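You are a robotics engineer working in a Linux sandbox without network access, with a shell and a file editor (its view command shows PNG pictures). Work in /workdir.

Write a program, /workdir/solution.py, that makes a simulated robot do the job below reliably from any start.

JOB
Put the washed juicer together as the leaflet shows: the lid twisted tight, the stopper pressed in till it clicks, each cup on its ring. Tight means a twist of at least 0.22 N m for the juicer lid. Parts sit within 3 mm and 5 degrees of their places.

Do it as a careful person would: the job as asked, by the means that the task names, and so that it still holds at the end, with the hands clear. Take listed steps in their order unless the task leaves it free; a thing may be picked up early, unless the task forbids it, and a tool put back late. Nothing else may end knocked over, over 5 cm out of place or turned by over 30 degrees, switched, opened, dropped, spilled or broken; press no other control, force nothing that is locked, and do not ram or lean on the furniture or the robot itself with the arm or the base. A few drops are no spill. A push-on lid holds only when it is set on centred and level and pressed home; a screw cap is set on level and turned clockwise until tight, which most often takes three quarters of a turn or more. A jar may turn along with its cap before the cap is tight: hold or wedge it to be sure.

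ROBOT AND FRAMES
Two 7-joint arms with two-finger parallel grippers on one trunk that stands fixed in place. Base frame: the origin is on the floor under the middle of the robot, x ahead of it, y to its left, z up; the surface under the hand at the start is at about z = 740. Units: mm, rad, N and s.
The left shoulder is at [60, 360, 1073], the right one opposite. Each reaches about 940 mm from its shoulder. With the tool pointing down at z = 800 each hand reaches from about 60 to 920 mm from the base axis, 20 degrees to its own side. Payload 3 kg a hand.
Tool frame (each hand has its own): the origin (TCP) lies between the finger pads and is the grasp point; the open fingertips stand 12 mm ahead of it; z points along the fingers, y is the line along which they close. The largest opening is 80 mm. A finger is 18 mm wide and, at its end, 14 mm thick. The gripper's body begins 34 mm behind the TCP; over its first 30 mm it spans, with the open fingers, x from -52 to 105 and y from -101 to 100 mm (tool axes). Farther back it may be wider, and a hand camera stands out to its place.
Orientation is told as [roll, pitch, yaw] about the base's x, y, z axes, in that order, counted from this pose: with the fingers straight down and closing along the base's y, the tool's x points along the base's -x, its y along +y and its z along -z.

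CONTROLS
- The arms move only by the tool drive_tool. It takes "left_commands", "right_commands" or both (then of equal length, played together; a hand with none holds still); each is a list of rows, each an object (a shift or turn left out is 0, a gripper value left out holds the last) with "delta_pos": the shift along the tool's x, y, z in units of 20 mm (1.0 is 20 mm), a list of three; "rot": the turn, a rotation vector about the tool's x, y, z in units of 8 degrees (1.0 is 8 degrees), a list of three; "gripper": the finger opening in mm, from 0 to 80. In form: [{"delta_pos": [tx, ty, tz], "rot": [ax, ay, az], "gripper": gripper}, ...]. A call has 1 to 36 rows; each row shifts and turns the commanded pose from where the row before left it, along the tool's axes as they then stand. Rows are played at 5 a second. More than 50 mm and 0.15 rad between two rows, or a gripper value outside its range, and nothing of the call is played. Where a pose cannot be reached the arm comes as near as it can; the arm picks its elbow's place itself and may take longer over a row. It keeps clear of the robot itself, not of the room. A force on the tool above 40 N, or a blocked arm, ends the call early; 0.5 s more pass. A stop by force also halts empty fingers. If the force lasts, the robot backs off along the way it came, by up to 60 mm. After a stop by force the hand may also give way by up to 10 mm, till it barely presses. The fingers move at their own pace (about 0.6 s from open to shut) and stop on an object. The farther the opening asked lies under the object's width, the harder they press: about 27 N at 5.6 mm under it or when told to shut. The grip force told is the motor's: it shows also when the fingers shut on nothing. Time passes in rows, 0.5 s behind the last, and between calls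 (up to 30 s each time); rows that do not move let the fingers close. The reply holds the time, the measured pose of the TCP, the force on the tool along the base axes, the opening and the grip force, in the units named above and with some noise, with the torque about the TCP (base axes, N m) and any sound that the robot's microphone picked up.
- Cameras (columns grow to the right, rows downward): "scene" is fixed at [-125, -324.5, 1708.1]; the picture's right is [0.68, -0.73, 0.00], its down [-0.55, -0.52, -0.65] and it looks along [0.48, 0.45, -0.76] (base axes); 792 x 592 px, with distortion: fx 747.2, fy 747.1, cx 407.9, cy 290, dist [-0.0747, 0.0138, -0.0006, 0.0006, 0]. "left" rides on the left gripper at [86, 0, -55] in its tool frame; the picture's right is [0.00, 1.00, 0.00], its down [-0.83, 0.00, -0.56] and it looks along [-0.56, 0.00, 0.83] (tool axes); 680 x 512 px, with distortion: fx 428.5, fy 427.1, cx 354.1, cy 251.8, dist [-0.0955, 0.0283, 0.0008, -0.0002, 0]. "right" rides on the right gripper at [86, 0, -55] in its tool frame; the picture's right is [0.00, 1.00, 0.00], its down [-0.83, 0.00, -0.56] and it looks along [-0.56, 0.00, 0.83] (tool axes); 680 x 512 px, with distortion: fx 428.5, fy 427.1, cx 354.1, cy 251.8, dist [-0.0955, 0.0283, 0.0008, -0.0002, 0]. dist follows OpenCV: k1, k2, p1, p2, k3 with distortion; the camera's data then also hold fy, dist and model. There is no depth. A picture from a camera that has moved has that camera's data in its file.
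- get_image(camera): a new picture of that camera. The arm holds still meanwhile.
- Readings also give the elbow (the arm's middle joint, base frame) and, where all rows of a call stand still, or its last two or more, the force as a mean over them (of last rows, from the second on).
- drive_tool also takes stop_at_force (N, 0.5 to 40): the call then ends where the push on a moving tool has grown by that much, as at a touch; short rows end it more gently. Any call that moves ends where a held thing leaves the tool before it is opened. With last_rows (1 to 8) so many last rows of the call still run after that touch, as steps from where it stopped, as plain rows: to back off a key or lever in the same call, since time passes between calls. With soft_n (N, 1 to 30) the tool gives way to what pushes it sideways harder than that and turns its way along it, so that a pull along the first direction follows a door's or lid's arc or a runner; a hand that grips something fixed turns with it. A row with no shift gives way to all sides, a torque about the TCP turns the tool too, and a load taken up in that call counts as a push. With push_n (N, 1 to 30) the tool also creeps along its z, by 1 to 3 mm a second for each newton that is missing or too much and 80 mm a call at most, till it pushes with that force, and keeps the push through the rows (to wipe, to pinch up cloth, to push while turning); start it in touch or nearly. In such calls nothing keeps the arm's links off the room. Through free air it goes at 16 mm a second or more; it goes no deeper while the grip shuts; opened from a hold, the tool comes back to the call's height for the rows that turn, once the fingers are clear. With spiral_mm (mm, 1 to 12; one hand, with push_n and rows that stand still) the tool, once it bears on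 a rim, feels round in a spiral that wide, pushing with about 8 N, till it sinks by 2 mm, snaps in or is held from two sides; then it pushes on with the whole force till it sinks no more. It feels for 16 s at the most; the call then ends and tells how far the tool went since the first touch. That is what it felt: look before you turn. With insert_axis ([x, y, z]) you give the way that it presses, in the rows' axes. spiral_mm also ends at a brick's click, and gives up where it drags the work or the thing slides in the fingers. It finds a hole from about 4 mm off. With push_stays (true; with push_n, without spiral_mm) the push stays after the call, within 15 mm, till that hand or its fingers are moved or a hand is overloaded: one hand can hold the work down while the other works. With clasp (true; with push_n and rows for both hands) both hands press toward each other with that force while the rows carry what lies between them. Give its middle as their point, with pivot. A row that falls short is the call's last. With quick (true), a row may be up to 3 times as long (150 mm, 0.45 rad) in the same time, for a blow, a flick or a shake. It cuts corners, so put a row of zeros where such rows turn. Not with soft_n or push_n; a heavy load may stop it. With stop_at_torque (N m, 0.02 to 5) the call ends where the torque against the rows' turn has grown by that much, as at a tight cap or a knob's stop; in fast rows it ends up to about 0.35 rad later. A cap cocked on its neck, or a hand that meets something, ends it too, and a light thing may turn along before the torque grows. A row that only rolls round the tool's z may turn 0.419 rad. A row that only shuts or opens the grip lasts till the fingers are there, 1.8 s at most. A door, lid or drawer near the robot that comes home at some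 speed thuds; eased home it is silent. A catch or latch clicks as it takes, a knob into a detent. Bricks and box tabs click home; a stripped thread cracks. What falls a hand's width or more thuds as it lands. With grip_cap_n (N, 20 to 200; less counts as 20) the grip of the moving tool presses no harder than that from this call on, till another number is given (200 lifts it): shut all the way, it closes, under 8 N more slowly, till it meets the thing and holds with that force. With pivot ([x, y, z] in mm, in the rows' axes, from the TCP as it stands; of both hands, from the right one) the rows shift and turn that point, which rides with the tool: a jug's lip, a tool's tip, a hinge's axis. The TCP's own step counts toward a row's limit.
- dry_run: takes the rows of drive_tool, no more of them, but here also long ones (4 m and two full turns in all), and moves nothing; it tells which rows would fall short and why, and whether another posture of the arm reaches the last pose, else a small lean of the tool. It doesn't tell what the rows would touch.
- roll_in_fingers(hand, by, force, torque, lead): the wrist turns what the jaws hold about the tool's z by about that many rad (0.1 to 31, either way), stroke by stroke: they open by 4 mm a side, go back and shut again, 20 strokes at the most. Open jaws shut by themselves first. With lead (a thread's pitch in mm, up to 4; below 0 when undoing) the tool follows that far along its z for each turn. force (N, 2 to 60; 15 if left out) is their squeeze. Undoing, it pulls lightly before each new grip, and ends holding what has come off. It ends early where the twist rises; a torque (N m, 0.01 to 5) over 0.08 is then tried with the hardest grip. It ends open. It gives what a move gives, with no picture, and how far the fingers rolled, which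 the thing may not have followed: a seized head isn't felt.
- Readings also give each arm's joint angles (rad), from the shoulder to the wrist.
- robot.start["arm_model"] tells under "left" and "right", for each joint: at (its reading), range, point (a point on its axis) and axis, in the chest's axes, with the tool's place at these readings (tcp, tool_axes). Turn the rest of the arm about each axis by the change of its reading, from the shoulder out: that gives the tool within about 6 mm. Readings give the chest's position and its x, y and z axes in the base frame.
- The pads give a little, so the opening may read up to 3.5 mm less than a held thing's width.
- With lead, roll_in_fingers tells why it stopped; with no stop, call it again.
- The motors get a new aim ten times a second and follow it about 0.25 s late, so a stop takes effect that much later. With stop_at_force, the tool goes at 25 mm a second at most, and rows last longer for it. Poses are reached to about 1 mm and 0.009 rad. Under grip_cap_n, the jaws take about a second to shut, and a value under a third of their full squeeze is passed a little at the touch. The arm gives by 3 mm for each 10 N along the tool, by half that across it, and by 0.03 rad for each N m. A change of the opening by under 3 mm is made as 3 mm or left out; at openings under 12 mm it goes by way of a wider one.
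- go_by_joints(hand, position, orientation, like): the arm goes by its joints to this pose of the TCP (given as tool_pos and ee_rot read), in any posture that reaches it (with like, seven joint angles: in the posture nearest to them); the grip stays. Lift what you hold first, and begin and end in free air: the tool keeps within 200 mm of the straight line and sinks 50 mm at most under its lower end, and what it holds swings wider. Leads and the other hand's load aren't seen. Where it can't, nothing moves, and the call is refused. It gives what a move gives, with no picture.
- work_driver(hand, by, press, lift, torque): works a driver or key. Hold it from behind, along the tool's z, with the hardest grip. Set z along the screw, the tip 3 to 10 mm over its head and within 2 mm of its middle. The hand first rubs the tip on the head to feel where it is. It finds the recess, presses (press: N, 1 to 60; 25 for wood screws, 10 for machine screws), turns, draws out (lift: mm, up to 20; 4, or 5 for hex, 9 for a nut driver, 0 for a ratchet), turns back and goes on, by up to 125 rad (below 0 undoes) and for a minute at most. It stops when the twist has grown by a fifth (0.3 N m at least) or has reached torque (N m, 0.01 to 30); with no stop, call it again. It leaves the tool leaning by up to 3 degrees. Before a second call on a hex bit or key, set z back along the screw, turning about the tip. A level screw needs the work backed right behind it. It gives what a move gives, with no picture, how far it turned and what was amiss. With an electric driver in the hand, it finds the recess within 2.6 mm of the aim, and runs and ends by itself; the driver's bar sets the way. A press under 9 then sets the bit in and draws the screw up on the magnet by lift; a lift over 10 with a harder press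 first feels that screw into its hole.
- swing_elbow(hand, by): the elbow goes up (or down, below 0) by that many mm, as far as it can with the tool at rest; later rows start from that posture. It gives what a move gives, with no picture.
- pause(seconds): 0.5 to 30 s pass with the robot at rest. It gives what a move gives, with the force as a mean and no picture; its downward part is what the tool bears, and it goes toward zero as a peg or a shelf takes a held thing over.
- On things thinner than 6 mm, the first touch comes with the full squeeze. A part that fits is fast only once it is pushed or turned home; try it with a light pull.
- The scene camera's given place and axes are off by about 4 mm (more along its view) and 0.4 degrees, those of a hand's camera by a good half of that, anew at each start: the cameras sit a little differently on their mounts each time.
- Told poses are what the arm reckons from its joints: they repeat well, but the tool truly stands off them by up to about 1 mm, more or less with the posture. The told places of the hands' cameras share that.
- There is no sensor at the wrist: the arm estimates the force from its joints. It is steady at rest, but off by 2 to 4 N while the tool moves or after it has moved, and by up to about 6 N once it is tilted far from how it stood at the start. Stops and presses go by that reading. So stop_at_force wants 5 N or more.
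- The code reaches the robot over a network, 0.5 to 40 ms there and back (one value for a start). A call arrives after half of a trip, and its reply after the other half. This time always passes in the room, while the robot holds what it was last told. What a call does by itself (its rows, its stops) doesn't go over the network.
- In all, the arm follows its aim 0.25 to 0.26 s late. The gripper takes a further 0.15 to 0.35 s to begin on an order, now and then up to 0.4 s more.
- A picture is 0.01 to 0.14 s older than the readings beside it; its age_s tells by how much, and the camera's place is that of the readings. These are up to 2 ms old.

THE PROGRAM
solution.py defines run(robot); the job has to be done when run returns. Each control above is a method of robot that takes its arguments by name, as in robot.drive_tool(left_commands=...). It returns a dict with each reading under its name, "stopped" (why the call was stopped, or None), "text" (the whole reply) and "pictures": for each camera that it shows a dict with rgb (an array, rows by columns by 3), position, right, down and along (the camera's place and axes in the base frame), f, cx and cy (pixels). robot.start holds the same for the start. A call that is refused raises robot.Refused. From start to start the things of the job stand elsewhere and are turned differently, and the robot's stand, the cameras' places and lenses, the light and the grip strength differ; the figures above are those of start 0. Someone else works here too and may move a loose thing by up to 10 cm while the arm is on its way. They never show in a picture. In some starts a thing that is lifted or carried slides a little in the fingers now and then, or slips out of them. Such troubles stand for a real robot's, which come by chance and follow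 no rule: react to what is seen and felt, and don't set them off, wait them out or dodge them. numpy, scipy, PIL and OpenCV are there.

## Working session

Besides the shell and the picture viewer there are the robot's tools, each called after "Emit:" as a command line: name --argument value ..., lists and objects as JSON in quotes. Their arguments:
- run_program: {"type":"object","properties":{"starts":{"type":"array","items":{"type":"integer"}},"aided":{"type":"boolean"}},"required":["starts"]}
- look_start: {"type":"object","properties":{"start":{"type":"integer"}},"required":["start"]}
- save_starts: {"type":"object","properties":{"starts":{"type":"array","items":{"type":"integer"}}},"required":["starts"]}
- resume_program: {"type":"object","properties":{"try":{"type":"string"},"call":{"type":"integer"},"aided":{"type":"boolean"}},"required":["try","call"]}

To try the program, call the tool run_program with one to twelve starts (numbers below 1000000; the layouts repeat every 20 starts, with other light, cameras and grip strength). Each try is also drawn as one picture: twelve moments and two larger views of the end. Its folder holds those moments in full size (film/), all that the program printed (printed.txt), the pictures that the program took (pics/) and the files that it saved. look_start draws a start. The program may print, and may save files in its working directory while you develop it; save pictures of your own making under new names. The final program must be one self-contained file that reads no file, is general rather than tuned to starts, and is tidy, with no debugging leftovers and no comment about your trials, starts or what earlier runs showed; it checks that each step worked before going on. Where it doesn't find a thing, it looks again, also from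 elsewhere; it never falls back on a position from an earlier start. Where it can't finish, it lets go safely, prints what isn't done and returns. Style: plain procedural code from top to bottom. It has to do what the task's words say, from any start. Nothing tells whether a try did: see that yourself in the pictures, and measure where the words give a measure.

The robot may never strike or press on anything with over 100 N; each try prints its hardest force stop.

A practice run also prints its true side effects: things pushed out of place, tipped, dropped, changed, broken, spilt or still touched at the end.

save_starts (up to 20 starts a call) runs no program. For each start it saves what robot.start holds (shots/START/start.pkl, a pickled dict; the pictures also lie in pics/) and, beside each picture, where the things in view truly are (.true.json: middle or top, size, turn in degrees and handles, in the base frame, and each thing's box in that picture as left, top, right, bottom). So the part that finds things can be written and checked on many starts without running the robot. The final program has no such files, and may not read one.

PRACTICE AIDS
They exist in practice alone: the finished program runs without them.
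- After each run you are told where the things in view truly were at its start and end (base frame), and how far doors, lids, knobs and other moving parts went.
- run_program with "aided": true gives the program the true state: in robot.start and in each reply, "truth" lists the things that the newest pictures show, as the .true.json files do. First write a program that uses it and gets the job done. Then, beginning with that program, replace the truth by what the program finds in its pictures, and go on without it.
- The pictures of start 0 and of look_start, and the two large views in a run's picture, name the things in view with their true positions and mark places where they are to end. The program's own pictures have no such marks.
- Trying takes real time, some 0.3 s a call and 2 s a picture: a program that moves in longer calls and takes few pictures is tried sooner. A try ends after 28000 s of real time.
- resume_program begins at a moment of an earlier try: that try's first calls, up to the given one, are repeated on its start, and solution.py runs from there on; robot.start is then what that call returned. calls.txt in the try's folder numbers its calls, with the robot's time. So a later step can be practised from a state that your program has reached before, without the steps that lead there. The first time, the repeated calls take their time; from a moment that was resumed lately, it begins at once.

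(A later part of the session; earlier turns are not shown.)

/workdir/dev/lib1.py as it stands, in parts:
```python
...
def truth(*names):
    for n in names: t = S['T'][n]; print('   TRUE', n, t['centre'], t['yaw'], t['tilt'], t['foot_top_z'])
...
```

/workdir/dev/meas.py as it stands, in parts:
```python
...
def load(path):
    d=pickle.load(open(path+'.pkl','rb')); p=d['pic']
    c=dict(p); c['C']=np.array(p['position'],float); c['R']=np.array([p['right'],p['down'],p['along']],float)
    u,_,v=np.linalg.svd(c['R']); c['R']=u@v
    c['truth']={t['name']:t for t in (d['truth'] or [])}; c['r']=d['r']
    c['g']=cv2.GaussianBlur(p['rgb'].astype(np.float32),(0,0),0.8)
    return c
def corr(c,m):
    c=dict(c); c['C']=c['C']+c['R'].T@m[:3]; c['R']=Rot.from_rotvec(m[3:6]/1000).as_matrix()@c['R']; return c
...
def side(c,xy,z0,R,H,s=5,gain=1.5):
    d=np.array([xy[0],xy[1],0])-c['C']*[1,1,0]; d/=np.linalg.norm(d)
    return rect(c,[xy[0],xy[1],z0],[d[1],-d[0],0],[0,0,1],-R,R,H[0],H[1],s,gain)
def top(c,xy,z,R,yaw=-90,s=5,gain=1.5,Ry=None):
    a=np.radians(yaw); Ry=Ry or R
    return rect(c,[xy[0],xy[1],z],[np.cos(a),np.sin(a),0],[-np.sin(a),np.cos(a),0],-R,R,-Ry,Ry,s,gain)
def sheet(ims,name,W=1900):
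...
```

```bash
cd /workdir; cat dev/e7.py dev/e8.py dev/e9.py dev/e10.py; cat dev/bundle.py; python -c "
import pickle
d=pickle.load(open('data/20/truth.pkl','rb'))
for k,v in d.items(): print(k,v)
"
```

```text
def both(pl, Rl, pr, Rr):
    a = rows_to(*S['cmd']['left'], np.array(pl, float), Rl); b = rows_to(*S['cmd']['right'], np.array(pr, float), Rr)
    n = max(len(a), len(b)); a += [{}] * (n - len(a)); b += [{}] * (n - len(b))
    r = note(S['robot'].drive_tool(left_commands=a, right_commands=b))
    S['cmd']['left'] = (np.array(pl, float), Rl); S['cmd']['right'] = (np.array(pr, float), Rr)
    if extra(r): print(extra(r))
def run(robot):
    begin(robot)
    k = 0
    for x, pitch, yl, yr in [(640, 0, 340, -120), (640, 22, 340, -120), (450, 28, 340, -120), (450, 28, 120, -340), (640, 22, 120, -340), (640, 0, 120, -340)]:
        R = ori(0, D(pitch))
        both([x, yl, 1085], R, [x, yr, 1085], R)
        snap('left', 'sl%d' % k); snap('right', 'sr%d' % k); k += 1
    M = at('juicer motor')
    pickle.dump(S['T'], open('truth.pkl', 'wb'))
    both([450, 340, 1100], ori(), [400, -400, 1100], ori())
    for k, yaw in enumerate((55, -100)):
        p, R = aim(M + Z * 790, 300, yaw, 68)
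        move('left', p, R); snap('left', 'cl%d' % k)
    both([400, 360, 1100], ori(), [450, -340, 1100], ori())
    for k, yaw in enumerate((-45, 100)):
        p, R = aim(M + Z * 790, 300, yaw, 68)
        d = p - [60, -360, 0]; d[2] = 0; n = np.linalg.norm(d)
        p = p - d / n * max(0, n - 720)
        move('right', p, R); snap('right', 'cr%d' % k)
def run(robot):
    begin(robot)
    M = np.array([520.0, 149.5, 0]); by = -93.0
    move('right', [450, -250, 1050], ori())
    move('left', [540, 340, 1020], ori(D(-96), D(-15)), grip=45)
    snap('left', 'x'); G = at('pulp gate'); gy = S['T']['pulp gate']['yaw']
    move('left', G + Z * 800, ori(D(gy), D(-15)))
    move('left', G + Z * 775, step=10); grip('left', 0); rel('left', Z * 260)
    move('left', [400, 200, 1050]); move('left', [560, -80, 1030]); move('left', [560, -80, 790]); rel('left', -Z * 18, step=4, stop_at_force=6); grip('left', 45); rel('left', Z * 60); snap('left', 'gate_c'); truth('pulp gate')
    move('left', [540, -80, 1050]); move('left', [400, 200, 1050]); move('left', [450, 400, 1050], ori())
    G = at('pulp gate'); gy = S['T']['pulp gate']['yaw'] + 180
    move('right', G + Z * 1000, ori(D(gy), D(-15)), grip=45)
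    move('right', G + Z * 800); move('right', G + Z * 775, step=10); grip('right', 0); rel('right', Z * 140, step=30)
    T = M + 82.5 * az(by)
    move('right', T + Z * 915, ori(D(by + 180), D(-15))); snap('right', 'gate_d'); truth('pulp gate')
    rel('right', T - at('pulp gate')); snap('right', 'gate_e'); truth('pulp gate')
    rel('right', -Z * 45, step=5, stop_at_force=6); snap('right', 'gate_f'); truth('pulp gate', 'juicer bowl')
    grip('right', 40); rel('right', Z * 35 + 10 * az(by)); snap('right', 'gate_g'); truth('pulp gate', 'juicer bowl')
    rel('right', [-30, -80, 100])
    G = at('spout stopper')
    move('right', G + Z * 980, ori(D(100)), grip=40); move('right', G + Z * 950, ori(D(200))); move('right', G + Z * 820); snap('right', 'stop_a'); truth('spout stopper'); G = at('spout stopper')
    move('right', G + Z * 790); move('right', G + Z * 764, step=10); grip('right', 0); rel('right', Z * 160)
    move('right', [330, 0, 950], ori(D(100)));  move('right', [330, 240, 950], ori(D(90))); move('right', [330, 240, 780]); rel('right', -Z * 19, step=4, stop_at_force=6); grip('right', 45); rel('right', Z * 60); snap('right', 'stop_b'); truth('spout stopper')
    move('right', [330, 240, 1000]); move('right', [400, -250, 1050], ori())
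    G = at('spout stopper')
    move('left', G + Z * 1000, ori(D(-90), D(-15)), grip=40); move('left', G + Z * 790); move('left', G + Z * 765, step=10); grip('left', 0); rel('left', Z * 150); snap('left', 'stop_c'); truth('spout stopper')
    T = M - 90 * az(by)
    move('left', [400, 300, 920], ori(D(by), D(-15))); move('left', T + Z * 905); snap('left', 'stop_d'); truth('spout stopper')
    rel('left', T - at('spout stopper')); snap('left', 'stop_e'); truth('spout stopper')
    rel('left', -Z * 30, step=4, stop_at_force=6); snap('left', 'stop_f'); truth('spout stopper', 'juicer bowl')
    for i in range(10):
        r = rel('left', -Z * 1.5, still=2, tag='press'); snap('left', 'stop_g%d' % i); truth('spout stopper', 'juicer bowl')
        if r['left_ft_force'][2] > 30 or 'click' in r['text']: break
def run(robot):
    begin(robot)
    M = np.array([520.0, 149.5, 0]); by = -93.0
    T = M + 82.5 * az(by)
    move('right', [480, -100, 1000], ori(D(by + 180), D(-15)), grip=0)
    move('right', T + Z * 915 + 3 * az(by)); snap('right', 'h0')
    rel('right', -Z * 28, step=4, stop_at_force=6); snap('right', 'h1'); truth('pulp gate', 'juicer bowl')
    r = rel('right', -Z * 1.0, still=2)
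    for i in range(14):
        r = rel('left', -Z * 1.5, still=2, tag='press'); print('     R', r['right_ft_force'], r['right_tool_pos'])
        if i % 2 or 'click' in r['text']: snap('left', 'stop_g%d' % i); truth('spout stopper', 'juicer bowl')
        if r['left_ft_force'][2] > 33 or 'click' in r['text']: break
    print(r['text'])
    move('left', pose('left')[0] + Z * 1, still=2); grip('left', 40); rel('left', Z * 40 - 10 * az(by)); rel('right', Z * 40 + 10 * az(by)); snap('left', 's1'); snap('right', 's2'); truth('pulp gate', 'spout stopper', 'juicer bowl')
    move('left', [480, 400, 1050], ori())
    move('right', [520, -100, 1050])
    # hopper
    H = at('feed hopper'); R = ori(D(60)); u = -R[:, 1]
    move('right', H + 42.25 * u + Z * 1000, R, grip=25); move('right', H + 42.25 * u + Z * 830); snap('right', 'hop_a'); H = at('feed hopper')
    move('right', H + 42.25 * u + Z * 805); move('right', H + 42.25 * u + Z * 790.5, step=10); grip('right', 0); rel('right', Z * 40, step=15); snap('right', 'hop_b'); truth('feed hopper')
    rel('right', Z * 220); move('right', M + 42.25 * u + Z * 1050); move('right', M + 42.25 * u + Z * 1035); snap('right', 'hop_c'); truth('feed hopper')
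    rel('right', M - at('feed hopper')); snap('right', 'hop_d'); truth('feed hopper')
    rel('right', -Z * 40, step=5, stop_at_force=6); snap('right', 'hop_e'); truth('feed hopper', 'juicer lid')
    grip('right', 20); rel('right', Z * 50); snap('right', 'hop_f'); truth('feed hopper', 'juicer lid')
    H = at('food pusher')
    move('right', H + Z * 1080, ori(D(20)), grip=50); move('right', H + Z * 880); snap('right', 'pu_a'); H = at('food pusher')
    move('right', H + Z * 850); move('right', H + Z * 822, step=10); grip('right', 0); rel('right', Z * 40, step=15); snap('right', 'pu_b'); truth('food pusher')
    rel('right', Z * 250); move('right', M + Z * 1110); move('right', M + Z * 1095); snap('right', 'pu_c'); truth('food pusher')
    rel('right', M - at('food pusher')); snap('right', 'pu_d'); truth('food pusher')
    rel('right', -Z * 100, step=5, stop_at_force=6); snap('right', 'pu_e'); truth('food pusher', 'feed hopper')
    grip('right', 40); rel('right', Z * 50); snap('right', 'pu_f'); truth('food pusher', 'feed hopper')
    for h, name, yaw0, yaw1, d in (('right', 'pulp cup', -70, -90, az(-90)), ('left', 'juice cup', 90, 90, az(90))):
        if h == 'right': move(h, [480, -200, 1050], ori(0, D(20)))
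        else: yaw0 = -70
        H = at(name); R = ori(D(yaw0), D(55)); b = az(yaw0)
        move(h, H + Z * 950 + b * 60, R, grip=80); move(h, H + Z * 830 + b * 60); snap(h, h + '_cup_a'); H = at(name)
        move(h, H + Z * 803 + b * 40); snap(h, h + '_cup_b'); move(h, H + Z * 803 + b * 2.5, step=15); grip(h, 0); rel(h, Z * 40, step=15); snap(h, h + '_cup_c'); truth(name)
        rel(h, Z * 80); T = M + 100 * d
        if h == 'left': move(h, [560, 480, 930], ori(0, D(55)))
        move(h, T + 60 * d + Z * 920, ori(D(yaw1), D(55))); move(h, T + 55 * d + Z * 813); snap(h, h + '_cup_d'); truth(name)
        rel(h, T - at(name), step=15); snap(h, h + '_cup_e'); truth(name)
        rel(h, -Z * 8, step=4, stop_at_force=6); grip(h, 75); rel(h, 60 * d + Z * 10); snap(h, h + '_cup_f'); truth(name, 'juicer bowl')
        rel(h, 60 * d + Z * 150); snap(h, h + '_cup_g')
def run(robot):
    begin(robot)
    M = np.array([520.0, 150, 0]); by = -92.0
    p = np.array([480, -250, 1080.]); j = arm('right', p, ori())[0]
    r = note(robot.go_by_joints(hand='right', position=p.tolist(), orientation=[0, 0, 0], like=j.tolist())); print(j, r['text'])
    S['cmd']['right'] = pose('right')
    # hopper
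    H = at('feed hopper'); R = ori(D(60)); u = -R[:, 1]
    move('right', H + 42.25 * u + Z * 1000, R, grip=25); move('right', H + 42.25 * u + Z * 830); snap('right', 'hop_a'); H = at('feed hopper')
    move('right', H + 42.25 * u + Z * 805); move('right', H + 42.25 * u + Z * 790.5, step=10); grip('right', 0); rel('right', Z * 40, step=15); snap('right', 'hop_b'); truth('feed hopper')
    rel('right', Z * 220); move('right', M + 42.25 * u + Z * 1050); move('right', M + 42.25 * u + Z * 1035); snap('right', 'hop_c'); truth('feed hopper')
    rel('right', M - at('feed hopper')); snap('right', 'hop_d'); truth('feed hopper')
    rel('right', -Z * 40, step=5, stop_at_force=6); snap('right', 'hop_e'); truth('feed hopper', 'juicer lid')
    grip('right', 20); rel('right', Z * 50); snap('right', 'hop_f'); truth('feed hopper', 'juicer lid')
    H = at('food pusher')
    move('right', H + Z * 1080, ori(D(20)), grip=50); move('right', H + Z * 880); snap('right', 'pu_a'); H = at('food pusher')
    move('right', H + Z * 850); move('right', H + Z * 822, step=10); grip('right', 0); rel('right', Z * 40, step=15); snap('right', 'pu_b'); truth('food pusher')
    rel('right', Z * 250); move('right', M + Z * 1110); move('right', M + Z * 1095); snap('right', 'pu_c'); truth('food pusher')
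    rel('right', M - at('food pusher')); snap('right', 'pu_d'); truth('food pusher')
    rel('right', -Z * 100, step=5, stop_at_force=6); snap('right', 'pu_e'); truth('food pusher', 'feed hopper')
    grip('right', 40); rel('right', Z * 50); snap('right', 'pu_f'); truth('food pusher', 'feed hopper')
    for h, name, yaw0, yaw1, d in (('right', 'pulp cup', -70, -90, az(-90)),):
        if h == 'right': move(h, [480, -200, 1050], ori(0, D(20)))
        else: yaw0 = -70
        H = at(name); R = ori(D(yaw0), D(55)); b = az(yaw0)
        move(h, H + Z * 950 + b * 60, R, grip=80); move(h, H + Z * 830 + b * 60); snap(h, h + '_cup_a'); H = at(name)
        move(h, H + Z * 803 + b * 40); snap(h, h + '_cup_b'); move(h, H + Z * 803 + b * 2.5, step=15); grip(h, 0); rel(h, Z * 40, step=15); snap(h, h + '_cup_c'); truth(name)
        rel(h, Z * 80); T = M + 100 * d
        if h == 'left': move(h, [560, 480, 930], ori(0, D(55)))
        move(h, T + 60 * d + Z * 920, ori(D(yaw1), D(55))); move(h, T + 55 * d + Z * 813); snap(h, h + '_cup_d'); truth(name)
        rel(h, T - at(name), step=15); snap(h, h + '_cup_e'); truth(name)
        rel(h, -Z * 8, step=4, stop_at_force=6); grip(h, 75); rel(h, 60 * d + Z * 10); snap(h, h + '_cup_f'); truth(name, 'juicer bowl')
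        rel(h, 60 * d + Z * 150); snap(h, h + '_cup_g')
from meas import *
def edge_search(c,uv,n,w,pol=0):
    s=np.arange(-w-1,w+1.01,0.5)
    Q=uv[:,None,:]+s[None,:,None]*n[:,None,:]
    I=cv2.remap(c['g'],Q[...,0].astype(np.float32),Q[...,1].astype(np.float32),cv2.INTER_CUBIC)
    if pol==2:
        L=I.sum(-1); G=np.maximum(2*L[:,2:-2]-L[:,4:]-L[:,:-4],0)/3
    else:
        G=np.linalg.norm(I[:,3:-1]-I[:,1:-3],axis=-1)
    s=s[2:-2]
    k=np.argmax(G*np.exp(-0.5*(s/(w*0.9))**2),1); k=np.clip(k,1,len(s)-2); i=np.arange(len(k))
    a,b,d=G[i,k-1],G[i,k],G[i,k+1]
    ok=(b>=a)&(b>=d)&(b>2.0)&(uv[:,0]>4)&(uv[:,0]<675)&(uv[:,1]>4)&(uv[:,1]<507)
    off=s[k]+0.5*np.clip(0.5*(a-d)/(a-2*b+d-1e-6),-1,1)
    return off,ok*np.minimum(b/8,1)
def circ(r,z,cx=0,cy=0,a0=0,a1=360,n=72):
    a=np.radians(np.linspace(a0,a1,n,endpoint=False)+(a1-a0)/n/2)
    return np.stack([cx+r*np.cos(a),cy+r*np.sin(a),z+0*a],1),np.stack([-np.sin(a),np.cos(a),0*a],1)
def seg(A,B,n=12):
    A=np.array(A,float);B=np.array(B,float);t=np.linspace(.1,.9,n)[:,None]
    return A+t*(B-A),np.tile((B-A)/np.linalg.norm(B-A),(n,1))
def place(PT,x,y,yaw,z=740):
    R=Rot.from_euler('z',yaw,degrees=True).as_matrix(); return PT[0]@R.T+[x,y,z],PT[1]@R.T
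def solve(V,fixed,feats,cams,widths=(5,4,3,2.5,2,2),prior={},draw=None,quiet=False):
    """feats: list of (camname, fn(V,cam)->(P,T), pol)"""
    names=[k for k in V if k not in fixed]
    def cc(V,n):
        h=cams[n]['hand']; return corr(cams[n],np.array([V[h+str(i)] for i in range(6)]))
    V0=dict(V)
    for w in widths:
        obs=[]
        C={n:cc(V,n) for n in cams}
        for n,fn,pol in feats:
            P,T=fn(V,C[n]); uv=proj(C[n],P); t=proj(C[n],P+T*.2)-uv; t/=np.linalg.norm(t,axis=1)[:,None]; nn=np.stack([-t[:,1],t[:,0]],1)
            off,wt=edge_search(C[n],uv,nn,w,pol); obs.append((uv+off[:,None]*nn,nn,wt))
        def res(x):
            W=dict(V); W.update(zip(names,x)); C={n:cc(W,n) for n in cams}
            r=[((proj(C[n],fn(W,C[n])[0])-o[0])*o[1]).sum(1)*o[2] for (n,fn,pol),o in zip(feats,obs)]
            r.append(np.array([(W[k]-V0[k])/prior.get(k,10) for k in names]))
            return np.concatenate(r)
        s=least_squares(res,[V[k] for k in names],loss='soft_l1',f_scale=0.4,max_nfev=8)
        V.update(zip(names,s.x))
    if not quiet: print('rms',np.sqrt(np.mean(s.fun**2)).round(2),'med',np.median(np.abs(s.fun)).round(2),' '.join('%s=%.2f'%(k,V[k]) for k in names))
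    if draw is not None:
        for n in cams:
            c=cc(V,n); pts=np.concatenate([proj(c,fn(V,c)[0]) for m,fn,pol in feats if m==n])
            lo=np.maximum(pts.min(0)-14,0).astype(int); hi=np.minimum(pts.max(0)+14,[680,512]).astype(int)
            k=min(3,480/max(hi-lo))
            im=cv2.resize((255*(c['rgb']/255.)**0.65).astype(np.uint8)[lo[1]:hi[1],lo[0]:hi[0],::-1],None,fx=k,fy=k,interpolation=cv2.INTER_CUBIC)
            for p in (pts-lo+.5)*k-.5: cv2.circle(im,(int(p[0]*8),int(p[1]*8)),7,(0,255,0),-1,cv2.LINE_AA,3)
            draw.append(im[::-1,::-1])
    return V
def rc(o,rk,zk,part='all'):
    def fn(V,c):
        x,y=V[o+'x'],V[o+'y']; a=np.degrees(np.arctan2(c['C'][1]-y,c['C'][0]-x)); a=np.round(a/15)*15 if 'az' not in c else c['az']
        r=V[rk] if isinstance(rk,str) else rk; z=V[zk] if isinstance(zk,str) else zk
        a0,a1={'all':(0,360),'front':(a-65,a+65),'back':(a+130,a+230),'notback':(a-110,a+110)}[part]
        return circ(r,740+z,x,y,a0,a1,72 if part=='all' else 30)
    return fn
def getcams(D,names,hand,xy=None):
    C={}
    for n in names:
        C[n]=load(D+n); C[n]['hand']=hand
        if xy is not None: C[n]['az']=np.degrees(np.arctan2(C[n]['C'][1]-xy[1],C[n]['C'][0]-xy[0]))
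    return C
juicer motor {'name': 'juicer motor', 'centre': [520.0, 150.0, 803.0], 'size': [280.0, 130.0, 126.0], 'yaw': -90.0, 'tilt': 0, 'foot_top_z': [740.0, 866.0]}
juicer bowl {'name': 'juicer bowl', 'centre': [695.0, 478.0, 765.0], 'size': [194.0, 106.0, 50.0], 'yaw': -77.0, 'tilt': 0, 'foot_top_z': [740.0, 790.0]}
shaft seal {'name': 'shaft seal', 'centre': [557.0, 485.0, 746.0], 'size': [35.0, 35.0, 12.0], 'yaw': 69.0, 'tilt': 0, 'foot_top_z': [740.0, 752.0]}
sweeper cage {'name': 'sweeper cage', 'centre': [353.0, 377.0, 767.0], 'size': [92.0, 92.0, 55.0], 'yaw': 120.0, 'tilt': 0, 'foot_top_z': [740.0, 795.0]}
juice strainer {'name': 'juice strainer', 'centre': [473.0, 375.0, 772.0], 'size': [78.0, 78.0, 64.0], 'yaw': 1.0, 'tilt': 0, 'foot_top_z': [740.0, 804.0]}
juicer auger {'name': 'juicer auger', 'centre': [301.0, 121.0, 777.0], 'size': [58.0, 58.0, 74.0], 'yaw': 107.0, 'tilt': 0, 'foot_top_z': [740.0, 814.0]}
feed hopper {'name': 'feed hopper', 'centre': [741.0, -275.0, 762.0], 'size': [88.0, 88.0, 45.0], 'yaw': 156.0, 'tilt': 0, 'foot_top_z': [740.0, 785.0]}
food pusher {'name': 'food pusher', 'centre': [378.0, -80.0, 784.0], 'size': [50.0, 50.0, 88.0], 'yaw': -86.0, 'tilt': 0, 'foot_top_z': [740.0, 828.0]}
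pulp gate {'name': 'pulp gate', 'centre': [559.0, 337.0, 756.0], 'size': [10.0, 27.0, 32.0], 'yaw': -96.0, 'tilt': 0, 'foot_top_z': [740.0, 772.0]}
juice cup {'name': 'juice cup', 'centre': [609.0, 638.0, 778.0], 'size': [59.0, 59.0, 76.0], 'yaw': -71.0, 'tilt': 0, 'foot_top_z': [740.0, 816.0]}
pulp cup {'name': 'pulp cup', 'centre': [446.0, -225.0, 778.0], 'size': [59.0, 59.0, 76.0], 'yaw': 95.0, 'tilt': 0, 'foot_top_z': [740.0, 816.0]}
juicer lid {'name': 'juicer lid', 'centre': [516.0, -89.0, 787.0], 'size': [107.0, 107.0, 95.0], 'yaw': 98.0, 'tilt': 0, 'foot_top_z': [740.0, 835.0]}
spout stopper {'name': 'spout stopper', 'centre': [348.0, -168.0, 752.0], 'size': [22.0, 22.0, 24.0], 'yaw': -92.0, 'tilt': 0, 'foot_top_z': [740.0, 764.0]}
stopper block {'name': 'stopper block', 'centre': [385.0, 150.0, 749.0], 'size': [40.0, 40.0, 18.0], 'yaw': -90.0, 'tilt': 0, 'foot_top_z': [740.0, 758.0]}
juicer leaflet {'name': 'juicer leaflet', 'centre': [787.0, 119.0, 873.0], 'size': [420.0, 193.0, 265.0], 'yaw': -95.0, 'tilt': 0, 'foot_top_z': [740.0, 1005.0]}
```

View /workdir/start0/pics/000_scene.png

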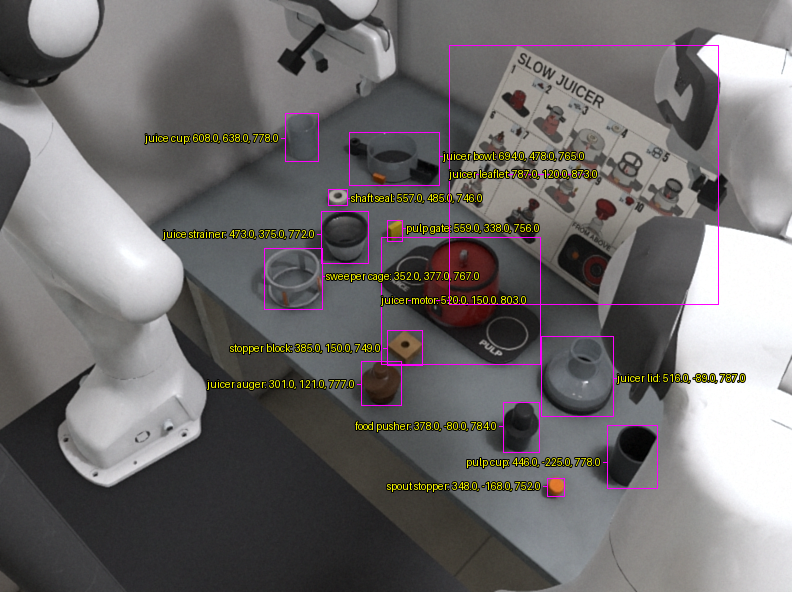

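```bash
cd /workdir; cat dev/mk.py; ls -la data/20/ | head -50; ls runs/004_start0 runs/006_start0 runs/007_start0 runs/008_start0 runs/012_start0 runs/013_start0 runs/014_start0 runs/005_start0 | grep -v pkl | tr '\n' ' '; cd dev; python - <<'E'
import cv2, numpy as np
ims=[cv2.imread('/workdir/data/20/%s.png'%n)[::-1,::-1] for n in ['sl0','sl1','sl2','sl3','sl4','sl5','sr0','sr1','sr2','sr3','sr4','sr5']]
ims=[cv2.resize(i,None,fx=.7,fy=.7,interpolation=cv2.INTER_AREA) for i in ims]
cv2.imwrite('/workdir/pics/a.png',np.vstack([np.hstack(ims[i:i+4]) for i in (0,4,8)]))
E
```

```text
import sys
from PIL import Image
def mk(names,out,cols=3,crop=None,scale=1,rot=180):
    ims=[]
    for n in names:
        im=Image.open(n if n.endswith('.png') else n+'.png').rotate(rot)
        if crop: im=im.crop(crop)
        if scale!=1: im=im.resize((int(im.width*scale),int(im.height*scale)),Image.LANCZOS)
        ims.append(im)
    w,h=ims[0].size
    im=Image.new('RGB',(w*cols,h*((len(names)+cols-1)//cols)))
    for k,i in enumerate(ims): im.paste(i,((k%cols)*w,(k//cols)*h))
    im.save('/workdir/pics/'+out+'.png')
total 25348
drwxr-xr-x  4 agent agent    4096 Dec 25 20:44 .
drwxr-xr-x 33 agent agent    4096 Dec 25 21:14 ..
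-rw-r--r--  1 agent agent     551 Jan  1  1970 calls.txt
-rw-r--r--  1 agent agent 1050539 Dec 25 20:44 cl0.pkl
-rw-r--r--  1 agent agent  516751 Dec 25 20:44 cl0.png
-rw-r--r--  1 agent agent 1050665 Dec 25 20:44 cl1.pkl
-rw-r--r--  1 agent agent  509352 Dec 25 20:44 cl1.png
-rw-r--r--  1 agent agent 1050688 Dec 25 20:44 cr0.pkl
-rw-r--r--  1 agent agent  542843 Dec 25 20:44 cr0.png
-rw-r--r--  1 agent agent 1050801 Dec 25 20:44 cr1.pkl
-rw-r--r--  1 agent agent  542188 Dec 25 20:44 cr1.png
drwxr-xr-x  2 agent agent    4096 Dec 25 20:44 film
-rw-r--r--  1 agent agent  933889 Jan  1  1970 film.png
drwxr-xr-x  2 agent agent    4096 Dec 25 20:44 pics
-rw-r--r--  1 agent agent     473 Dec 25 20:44 printed.txt
-rw-r--r--  1 agent agent 1050548 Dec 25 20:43 sl0.pkl
-rw-r--r--  1 agent agent  495015 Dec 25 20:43 sl0.png
-rw-r--r--  1 agent agent 1050420 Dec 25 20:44 sl1.pkl
-rw-r--r--  1 agent agent  494408 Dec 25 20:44 sl1.png
-rw-r--r--  1 agent agent 1050416 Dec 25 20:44 sl2.pkl
-rw-r--r--  1 agent agent  479981 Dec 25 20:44 sl2.png
-rw-r--r--  1 agent agent 1050933 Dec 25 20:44 sl3.pkl
-rw-r--r--  1 agent agent  479140 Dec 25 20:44 sl3.png
-rw-r--r--  1 agent agent 1050663 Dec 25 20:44 sl4.pkl
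-rw-r--r--  1 agent agent  519337 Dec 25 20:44 sl4.png
-rw-r--r--  1 agent agent 1050423 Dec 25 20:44 sl5.pkl
-rw-r--r--  1 agent agent  523760 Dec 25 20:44 sl5.png
-rw-r--r--  1 agent agent    5874 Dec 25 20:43 solution.py
-rw-r--r--  1 agent agent 1050548 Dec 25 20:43 sr0.pkl
-rw-r--r--  1 agent agent  524107 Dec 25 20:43 sr0.png
-rw-r--r--  1 agent agent 1050420 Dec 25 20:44 sr1.pkl
-rw-r--r--  1 agent agent  530855 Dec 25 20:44 sr1.png
-rw-r--r--  1 agent agent 1050416 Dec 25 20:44 sr2.pkl
-rw-r--r--  1 agent agent  504711 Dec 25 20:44 sr2.png
-rw-r--r--  1 agent agent 1050933 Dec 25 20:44 sr3.pkl
-rw-r--r--  1 agent agent  482709 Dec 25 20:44 sr3.png
-rw-r--r--  1 agent agent 1050663 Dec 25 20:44 sr4.pkl
-rw-r--r--  1 agent agent  488338 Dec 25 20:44 sr4.png
-rw-r--r--  1 agent agent 1050423 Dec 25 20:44 sr5.pkl
-rw-r--r--  1 agent agent  475750 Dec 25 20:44 sr5.png
-rw-r--r--  1 agent agent    2183 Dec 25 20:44 truth.pkl
runs/004_start0: auger_0.png auger_1.png auger_2.png block_0.png bowl_0.png bowl_1.png bowl_2.png bowl_3.png cage_0.png cage_1.png cage_2.png calls.txt film film.png gate_0.png gate_1.png hopper_0.png hopper_1.png hopper_2.png jcup_0.png jcup_1.png lid_0.png lid_1.png lid_2.png motor_0.png motor_1.png motor_2.png motor_3.png pcup_0.png pcup_1.png pics printed.txt pusher_0.png pusher_1.png pusher_2.png seal_0.png seal_1.png solution.py stopper_0.png stopper_1.png stopper_2.png strainer_0.png strainer_1.png  runs/005_start0: bowl_a.png bowl_b.png bowl_c.png bowl_d.png bowl_e.png bowl_f.png bowl_g.png calls.txt film film.png ml_0.png ml_1.png ml_2.png mr_0.png mr_1.png mr_2.png mr_3.png pics printed.txt solution.py  runs/006_start0: aug_a.png aug_b.png aug_c.png aug_d.png aug_e.png bowl_h.png cage_a.png cage_b.png cage_c.png cage_d.png cage_e.png cage_f.png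 calls.txt film film.png finger_0.png pics printed.txt seal_a.png seal_b.png seal_c.png seal_d.png seal_e.png seal_f.png solution.py str_a.png str_b.png str_c.png str_d.png str_e.png str_f.png  runs/007_start0: aug_f.png aug_g.png aug_h.png calls.txt film film.png lid_a.png lid_b.png lid_c.png lid_d.png lid_e.png lid_f1.png lid_f3.png lid_f5.png lid_f7.png lid_g.png pics printed.txt solution.py x.png  runs/008_start0: calls.txt film film.png gate_a.png gate_b.png gate_c.png gate_d.png gate_e.png gate_f.png gate_g.png lid_h.png lid_i.png lid_j.png pics printed.txt solution.py stop_a.png stop_b.png stop_c.png stop_d.png stop_e.png stop_f.png stop_g0.png stop_g1.png stop_g2.png stop_g3.png stop_g4.png stop_g5.png stop_g6.png stop_g7.png  runs/012_start0: calls.txt film film.png gate_c.png gate_d.png gate_e.png gate_f.png gate_g.png pics printed.txt solution.py stop_a.png stop_b.png stop_c.png stop_d.png stop_e.png stop_f.png stop_g0.png stop_g1.png stop_g2.png stop_g3.png stop_g4.png stop_g5.png stop_g6.png stop_g7.png stop_g8.png stop_g9.png x.png  runs/013_start0: calls.txt film film.png h0.png h1.png hop_a.png hop_b.png hop_c.png hop_d.png hop_e.png hop_f.png left_cup_a.png left_cup_b.png left_cup_c.png left_cup_d.png left_cup_e.png left_cup_f.png left_cup_g.png pics printed.txt pu_a.png pu_b.png pu_c.png pu_d.png pu_e.png pu_f.png right_cup_a.png right_cup_b.png right_cup_c.png right_cup_d.png right_cup_e.png right_cup_f.png right_cup_g.png s1.png s2.png solution.py stop_g1.png stop_g3.png stop_g5.png stop_g7.png stop_g9.png  runs/014_start0: calls.txt film film.png hop_a.png hop_b.png hop_c.png hop_d.png hop_e.png hop_f.png pics printed.txt pu_a.png pu_b.png pu_c.png pu_d.png pu_e.png pu_f.png right_cup_a.png right_cup_b.png right_cup_c.png right_cup_d.png right_cup_e.png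 right_cup_f.png right_cup_g.png solution.py 
```

View /workdir/pics/a.png

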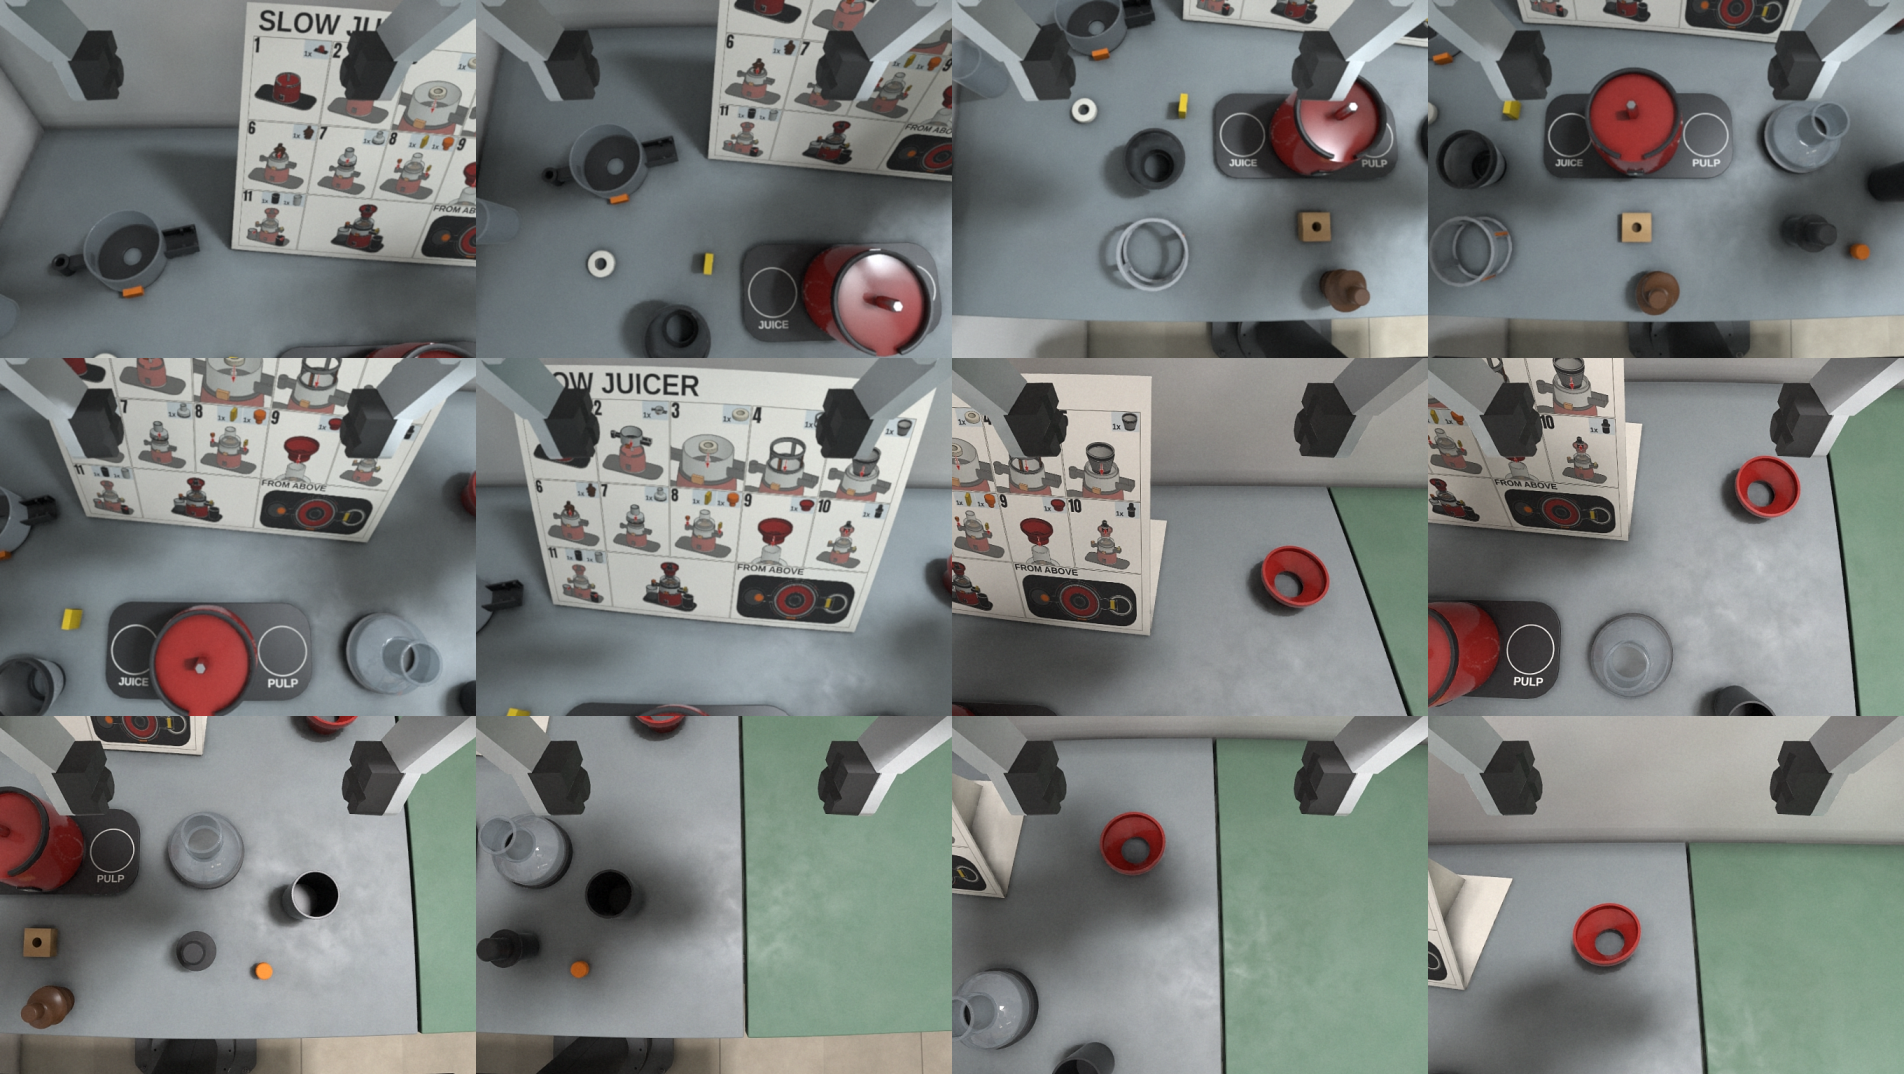

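```bash
cd /workdir/dev; cat > m7.py <<'E'
from meas import *
import sys
D='/workdir/runs/004_start0/'
m=pickle.load(open('mount0.pkl','rb')); print(m)
full={'auger':'juicer auger','lid':'juicer lid','pusher':'food pusher','hopper':'feed hopper','strainer':'juice strainer','pcup':'pulp cup','jcup':'juice cup','stopper':'spout stopper','cage':'sweeper cage','seal':'shaft seal','gate':'pulp gate'}
import glob,os
for k,n in full.items():
    for f in sorted(glob.glob(D+k+'_?.pkl')):
        c=load(f[:-4]); t=c['truth'][n]; d=c['C']-t['centre']
        print(os.path.basename(f), t['centre'], t['yaw'], 'dist %.0f elev %.0f az %.0f'%(np.linalg.norm(d),np.degrees(np.arcsin(d[2]/np.linalg.norm(d))),np.degrees(np.arctan2(d[1],d[0]))))
E
python m7.py; cat ../runs/004_start0/solution.py | tail -25
```

```text
{'l0': np.float64(-1.6974054215525565), 'r0': np.float64(-1.8037937345448478), 'l1': np.float64(1.7513507996758066), 'r1': np.float64(0.8742156818262059), 'l2': np.float64(0.3247196859063504), 'r2': np.float64(-0.22417538758537195), 'l3': np.float64(0.10556409913366888), 'r3': np.float64(0.030863371419877404), 'l4': np.float64(-2.0570258465290636), 'r4': np.float64(-4.02627725595186), 'l5': np.float64(0.7395932104994504), 'r5': np.float64(0.05257872603744066)}
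auger_0.pkl [301.0, 121.0, 777.0] 107.0 dist 178 elev 89 az 59
auger_1.pkl [301.0, 121.0, 777.0] 107.0 dist 189 elev 50 az 149
auger_2.pkl [301.0, 121.0, 777.0] 107.0 dist 188 elev 50 az 149
lid_0.pkl [516.0, -89.0, 787.0] 98.0 dist 199 elev 89 az 129
lid_1.pkl [516.0, -89.0, 787.0] 98.0 dist 209 elev 50 az 179
lid_2.pkl [516.0, -89.0, 787.0] 98.0 dist 230 elev 36 az -150
pusher_0.pkl [378.0, -80.0, 784.0] -86.0 dist 190 elev 90 az 128
pusher_1.pkl [378.0, -80.0, 784.0] -86.0 dist 189 elev 50 az -150
pusher_2.pkl [378.0, -80.0, 784.0] -86.0 dist 189 elev 30 az -141
hopper_0.pkl [742.0, -275.0, 762.0] 156.0 dist 449 elev 22 az 173
hopper_1.pkl [742.0, -275.0, 762.0] 156.0 dist 438 elev 22 az 174
hopper_2.pkl [742.0, -275.0, 762.0] 156.0 dist 172 elev 28 az -179
strainer_0.pkl [473.0, 375.0, 772.0] 1.0 dist 179 elev 89 az 72
strainer_1.pkl [473.0, 375.0, 772.0] 1.0 dist 188 elev 50 az 180
pcup_0.pkl [446.0, -225.0, 778.0] 95.0 dist 265 elev 52 az -159
pcup_1.pkl [446.0, -225.0, 778.0] 95.0 dist 190 elev 50 az 179
jcup_0.pkl [608.0, 638.0, 778.0] -71.0 dist 267 elev 79 az -132
jcup_1.pkl [608.0, 638.0, 778.0] -71.0 dist 259 elev 78 az -136
stopper_0.pkl [348.0, -168.0, 752.0] -92.0 dist 180 elev 90 az 149
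stopper_1.pkl [348.0, -168.0, 752.0] -92.0 dist 170 elev 45 az 180
stopper_2.pkl [348.0, -168.0, 752.0] -92.0 dist 169 elev 30 az -121
cage_0.pkl [352.0, 377.0, 767.0] 120.0 dist 178 elev 90 az 76
cage_1.pkl [352.0, 377.0, 767.0] 120.0 dist 186 elev 53 az 180
cage_2.pkl [352.0, 377.0, 767.0] 120.0 dist 184 elev 53 az 177
seal_0.pkl [563.0, 490.0, 746.0] 69.0 dist 149 elev 88 az -144
seal_1.pkl [612.0, 533.0, 746.0] 89.0 dist 204 elev 36 az -163
gate_0.pkl [559.0, 338.0, 756.0] -96.0 dist 168 elev 89 az 90
gate_1.pkl [559.0, 338.0, 756.0] -96.0 dist 178 elev 55 az -140
        t = T[name]
        for k, (d, yaw, el, dz) in enumerate(views):
            p, R = aim(np.array(t['centre']) + [0, 0, dz], d, np.radians(yaw), np.radians(el))
            p0, Ra = pose(h)
            if k == 0:
                move(h, [p0[0], p0[1], max(p0[2], 960)])
                move(h, [p[0], p[1], max(p[2], 960)], R)
            move(h, p, R)
            snap(h, '%s_%d' % (tag, k))
    shoot('left', 'juicer motor', 'motor', [(260, 0, 90, 30), (180, 0, 90, 40), (200, 0, 50, 30), (220, -60, 45, 30)])
    shoot('left', 'juicer bowl', 'bowl', [(200, 0, 90, 10), (200, 0, 50, 0), (200, -70, 50, 0), (200, 50, 50, 0)])
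    shoot('left', 'shaft seal', 'seal', [(150, 0, 90, 0), (160, 0, 50, 0)])
    shoot('left', 'juice cup', 'jcup', [(190, 0, 90, 0), (190, 0, 50, 0)])
    shoot('left', 'juice strainer', 'strainer', [(180, 0, 90, 0), (190, 0, 50, 0)])
    shoot('left', 'pulp gate', 'gate', [(170, 0, 90, 0), (180, 40, 55, 0)])
    shoot('left', 'sweeper cage', 'cage', [(180, 0, 90, 0), (190, 0, 50, 0), (190, -60, 35, 0)])
    shoot('left', 'juicer auger', 'auger', [(180, -30, 90, 0), (190, -30, 50, 0), (190, -60, 30, 0)])
    shoot('left', 'stopper block', 'block', [(200, -30, 80, 0)])
    move('left', [400, 200, 1000], ori())
    move('left', [450, 400, 1100], ori())
    shoot('right', 'juicer lid', 'lid', [(200, 0, 90, 0), (210, 0, 50, 0), (230, 30, 35, 0)])
    shoot('right', 'food pusher', 'pusher', [(190, 0, 90, 0), (190, 30, 50, 0), (190, 40, 30, 0)])
    shoot('right', 'spout stopper', 'stopper', [(180, 0, 90, 0), (170, 0, 45, 0), (170, 60, 30, 0)])
    shoot('right', 'pulp cup', 'pcup', [(190, 0, 90, 0), (190, 0, 50, 0)])
    shoot('right', 'feed hopper', 'hopper', [(170, 0, 90, 0), (170, 0, 50, 0), (170, 0, 28, 0)])
```

```bash
cd /workdir/dev; cat > m7.py <<'E'
from meas import *
D='/workdir/runs/004_start0/'
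m=pickle.load(open('mount0.pkl','rb'))
def L(f,h): return corr(load(f),np.array([m[h+str(i)] for i in range(6)]))
ims=[]
for f,h,n,R,H,s in [('lid_2','r','juicer lid',65,(-45,115),4),('pusher_2','r','food pusher',35,(-20,100),5),('hopper_2','r','feed hopper',55,(-25,75),5),('auger_1','l','juicer auger',40,(-30,95),5),('stopper_2','r','spout stopper',20,(-8,35),10),('pcup_1','r','pulp cup',42,(-40,115),4),('strainer_1','l','juice strainer',50,(-40,110),4),('cage_1','l','sweeper cage',60,(-70,110),3)]:
    c=L(D+f,h); ims.append(side(c,c['truth'][n]['centre'][:2],740,R,H,s,1.6))
sheet(ims,'a')
E
python m7.py
```

```text
(no output)
```

View /workdir/pics/a.png

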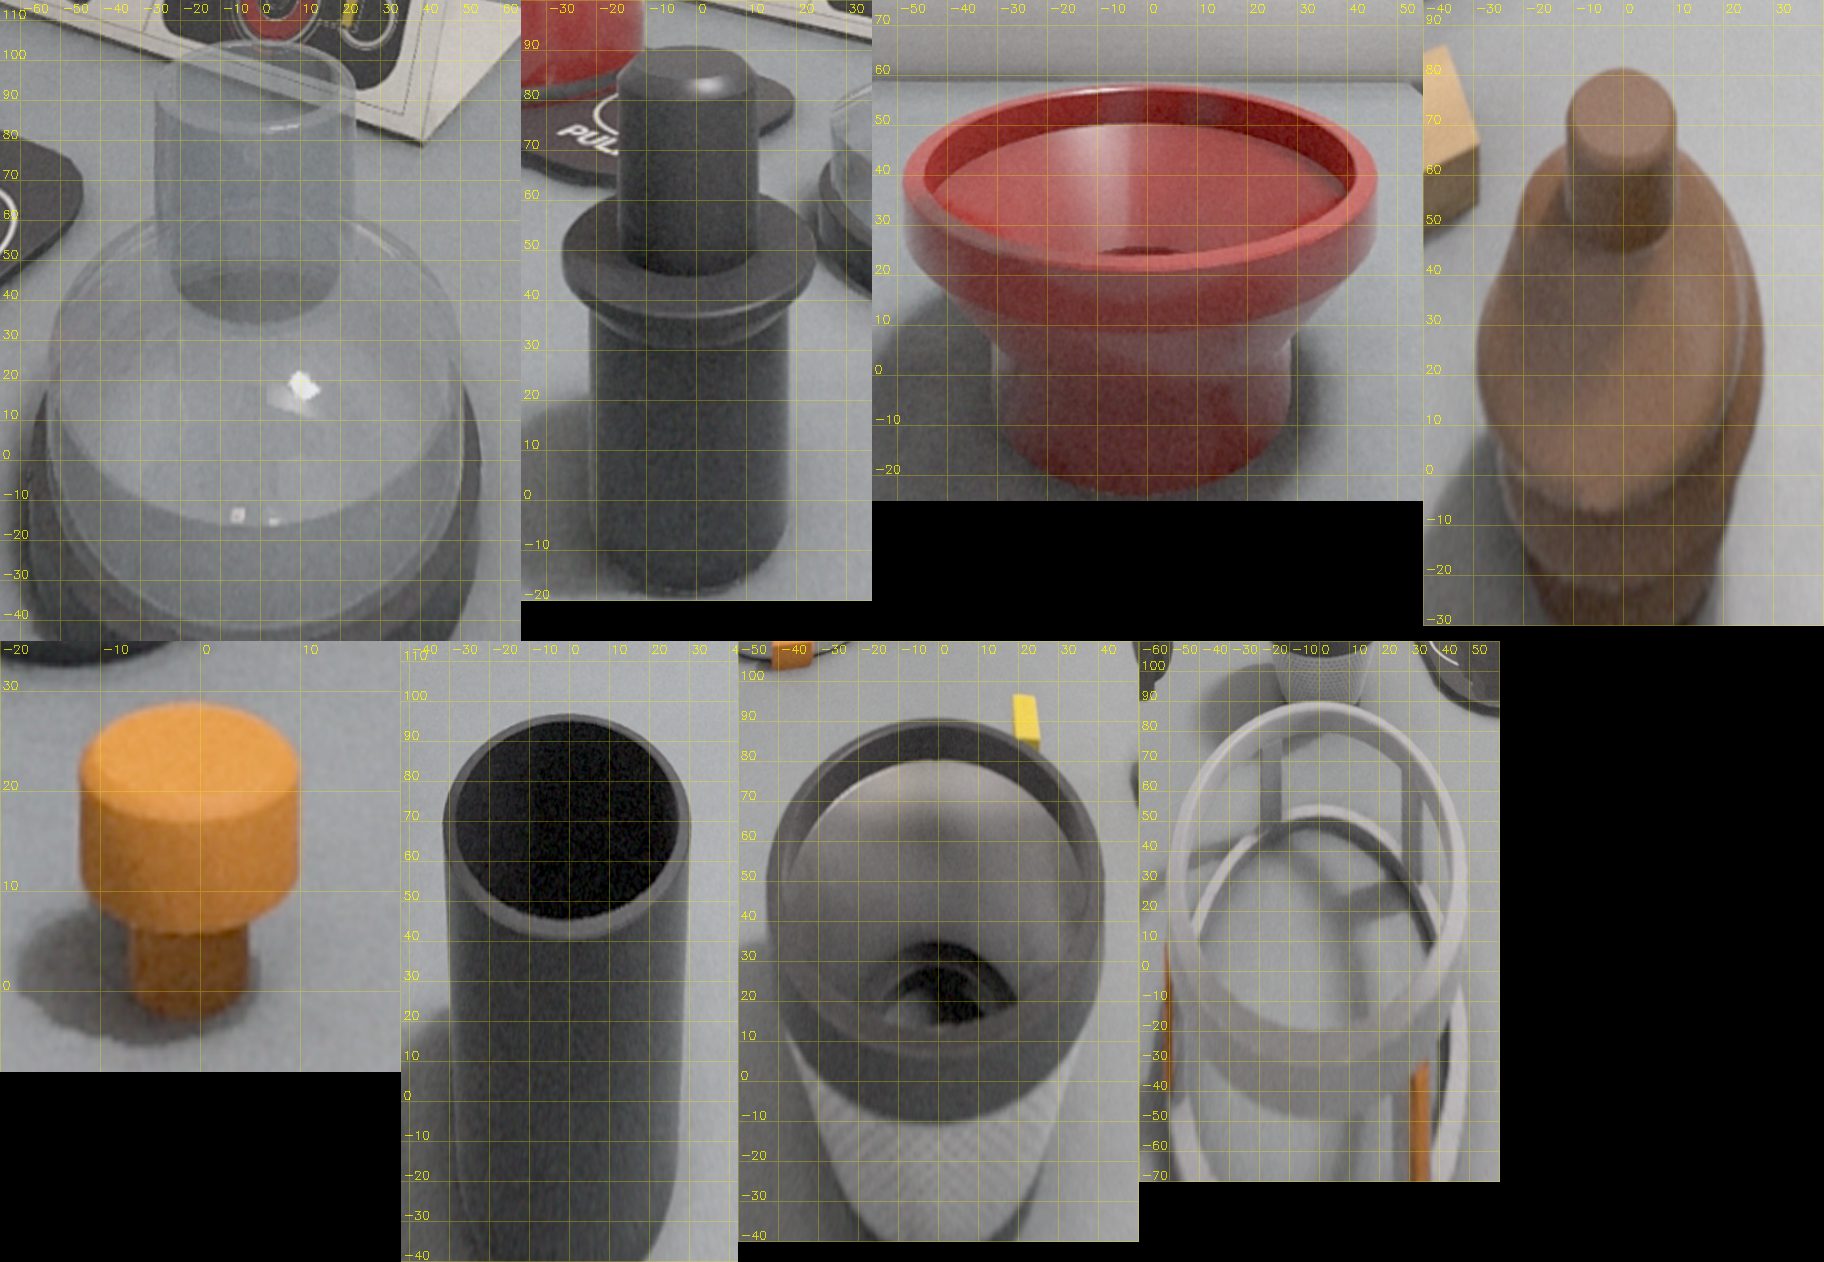

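```bash
cd /workdir/dev; cat > m8.py <<'E'
from meas import *
D='/workdir/runs/004_start0/'
m=pickle.load(open('mount0.pkl','rb'))
def L(f,h): return corr(load(f),np.array([m[h+str(i)] for i in range(6)]))
ims=[]
c=L(D+'bowl_0','l'); t=c['truth']['juicer bowl']; a=np.radians(t['yaw']); ax=np.array(t['centre'][:2])+2.7*np.array([np.cos(a),np.sin(a)])+3.3*np.array([-np.sin(a),np.cos(a)])
ims.append(top(c,ax,770,110,t['yaw'],4,1.8,62))
c=L(D+'bowl_1','l'); ims.append(top(c,ax,770,110,t['yaw'],4,1.8,75))
c=L('/workdir/runs/005_start0/ml_0','l'); ims.append(top(c,[520,149.7],746,150,-90,3,1.5,85))
c=L('/workdir/runs/003_start0/leaf_all','r'); print(c['C'],c['truth'].get('juicer leaflet'))
ims.append(c['rgb'][::-1,::-1,::-1])
sheet(ims,'a',1800)
E
python m8.py
```

```text
[ 482.73751833  145.4717419  1129.91806899] {'name': 'juicer leaflet', 'centre': [787.0, 120.0, 873.0], 'size': [420.0, 193.0, 265.0], 'yaw': -95.0, 'tilt': 0, 'foot_top_z': [740.0, 1005.0]}
```

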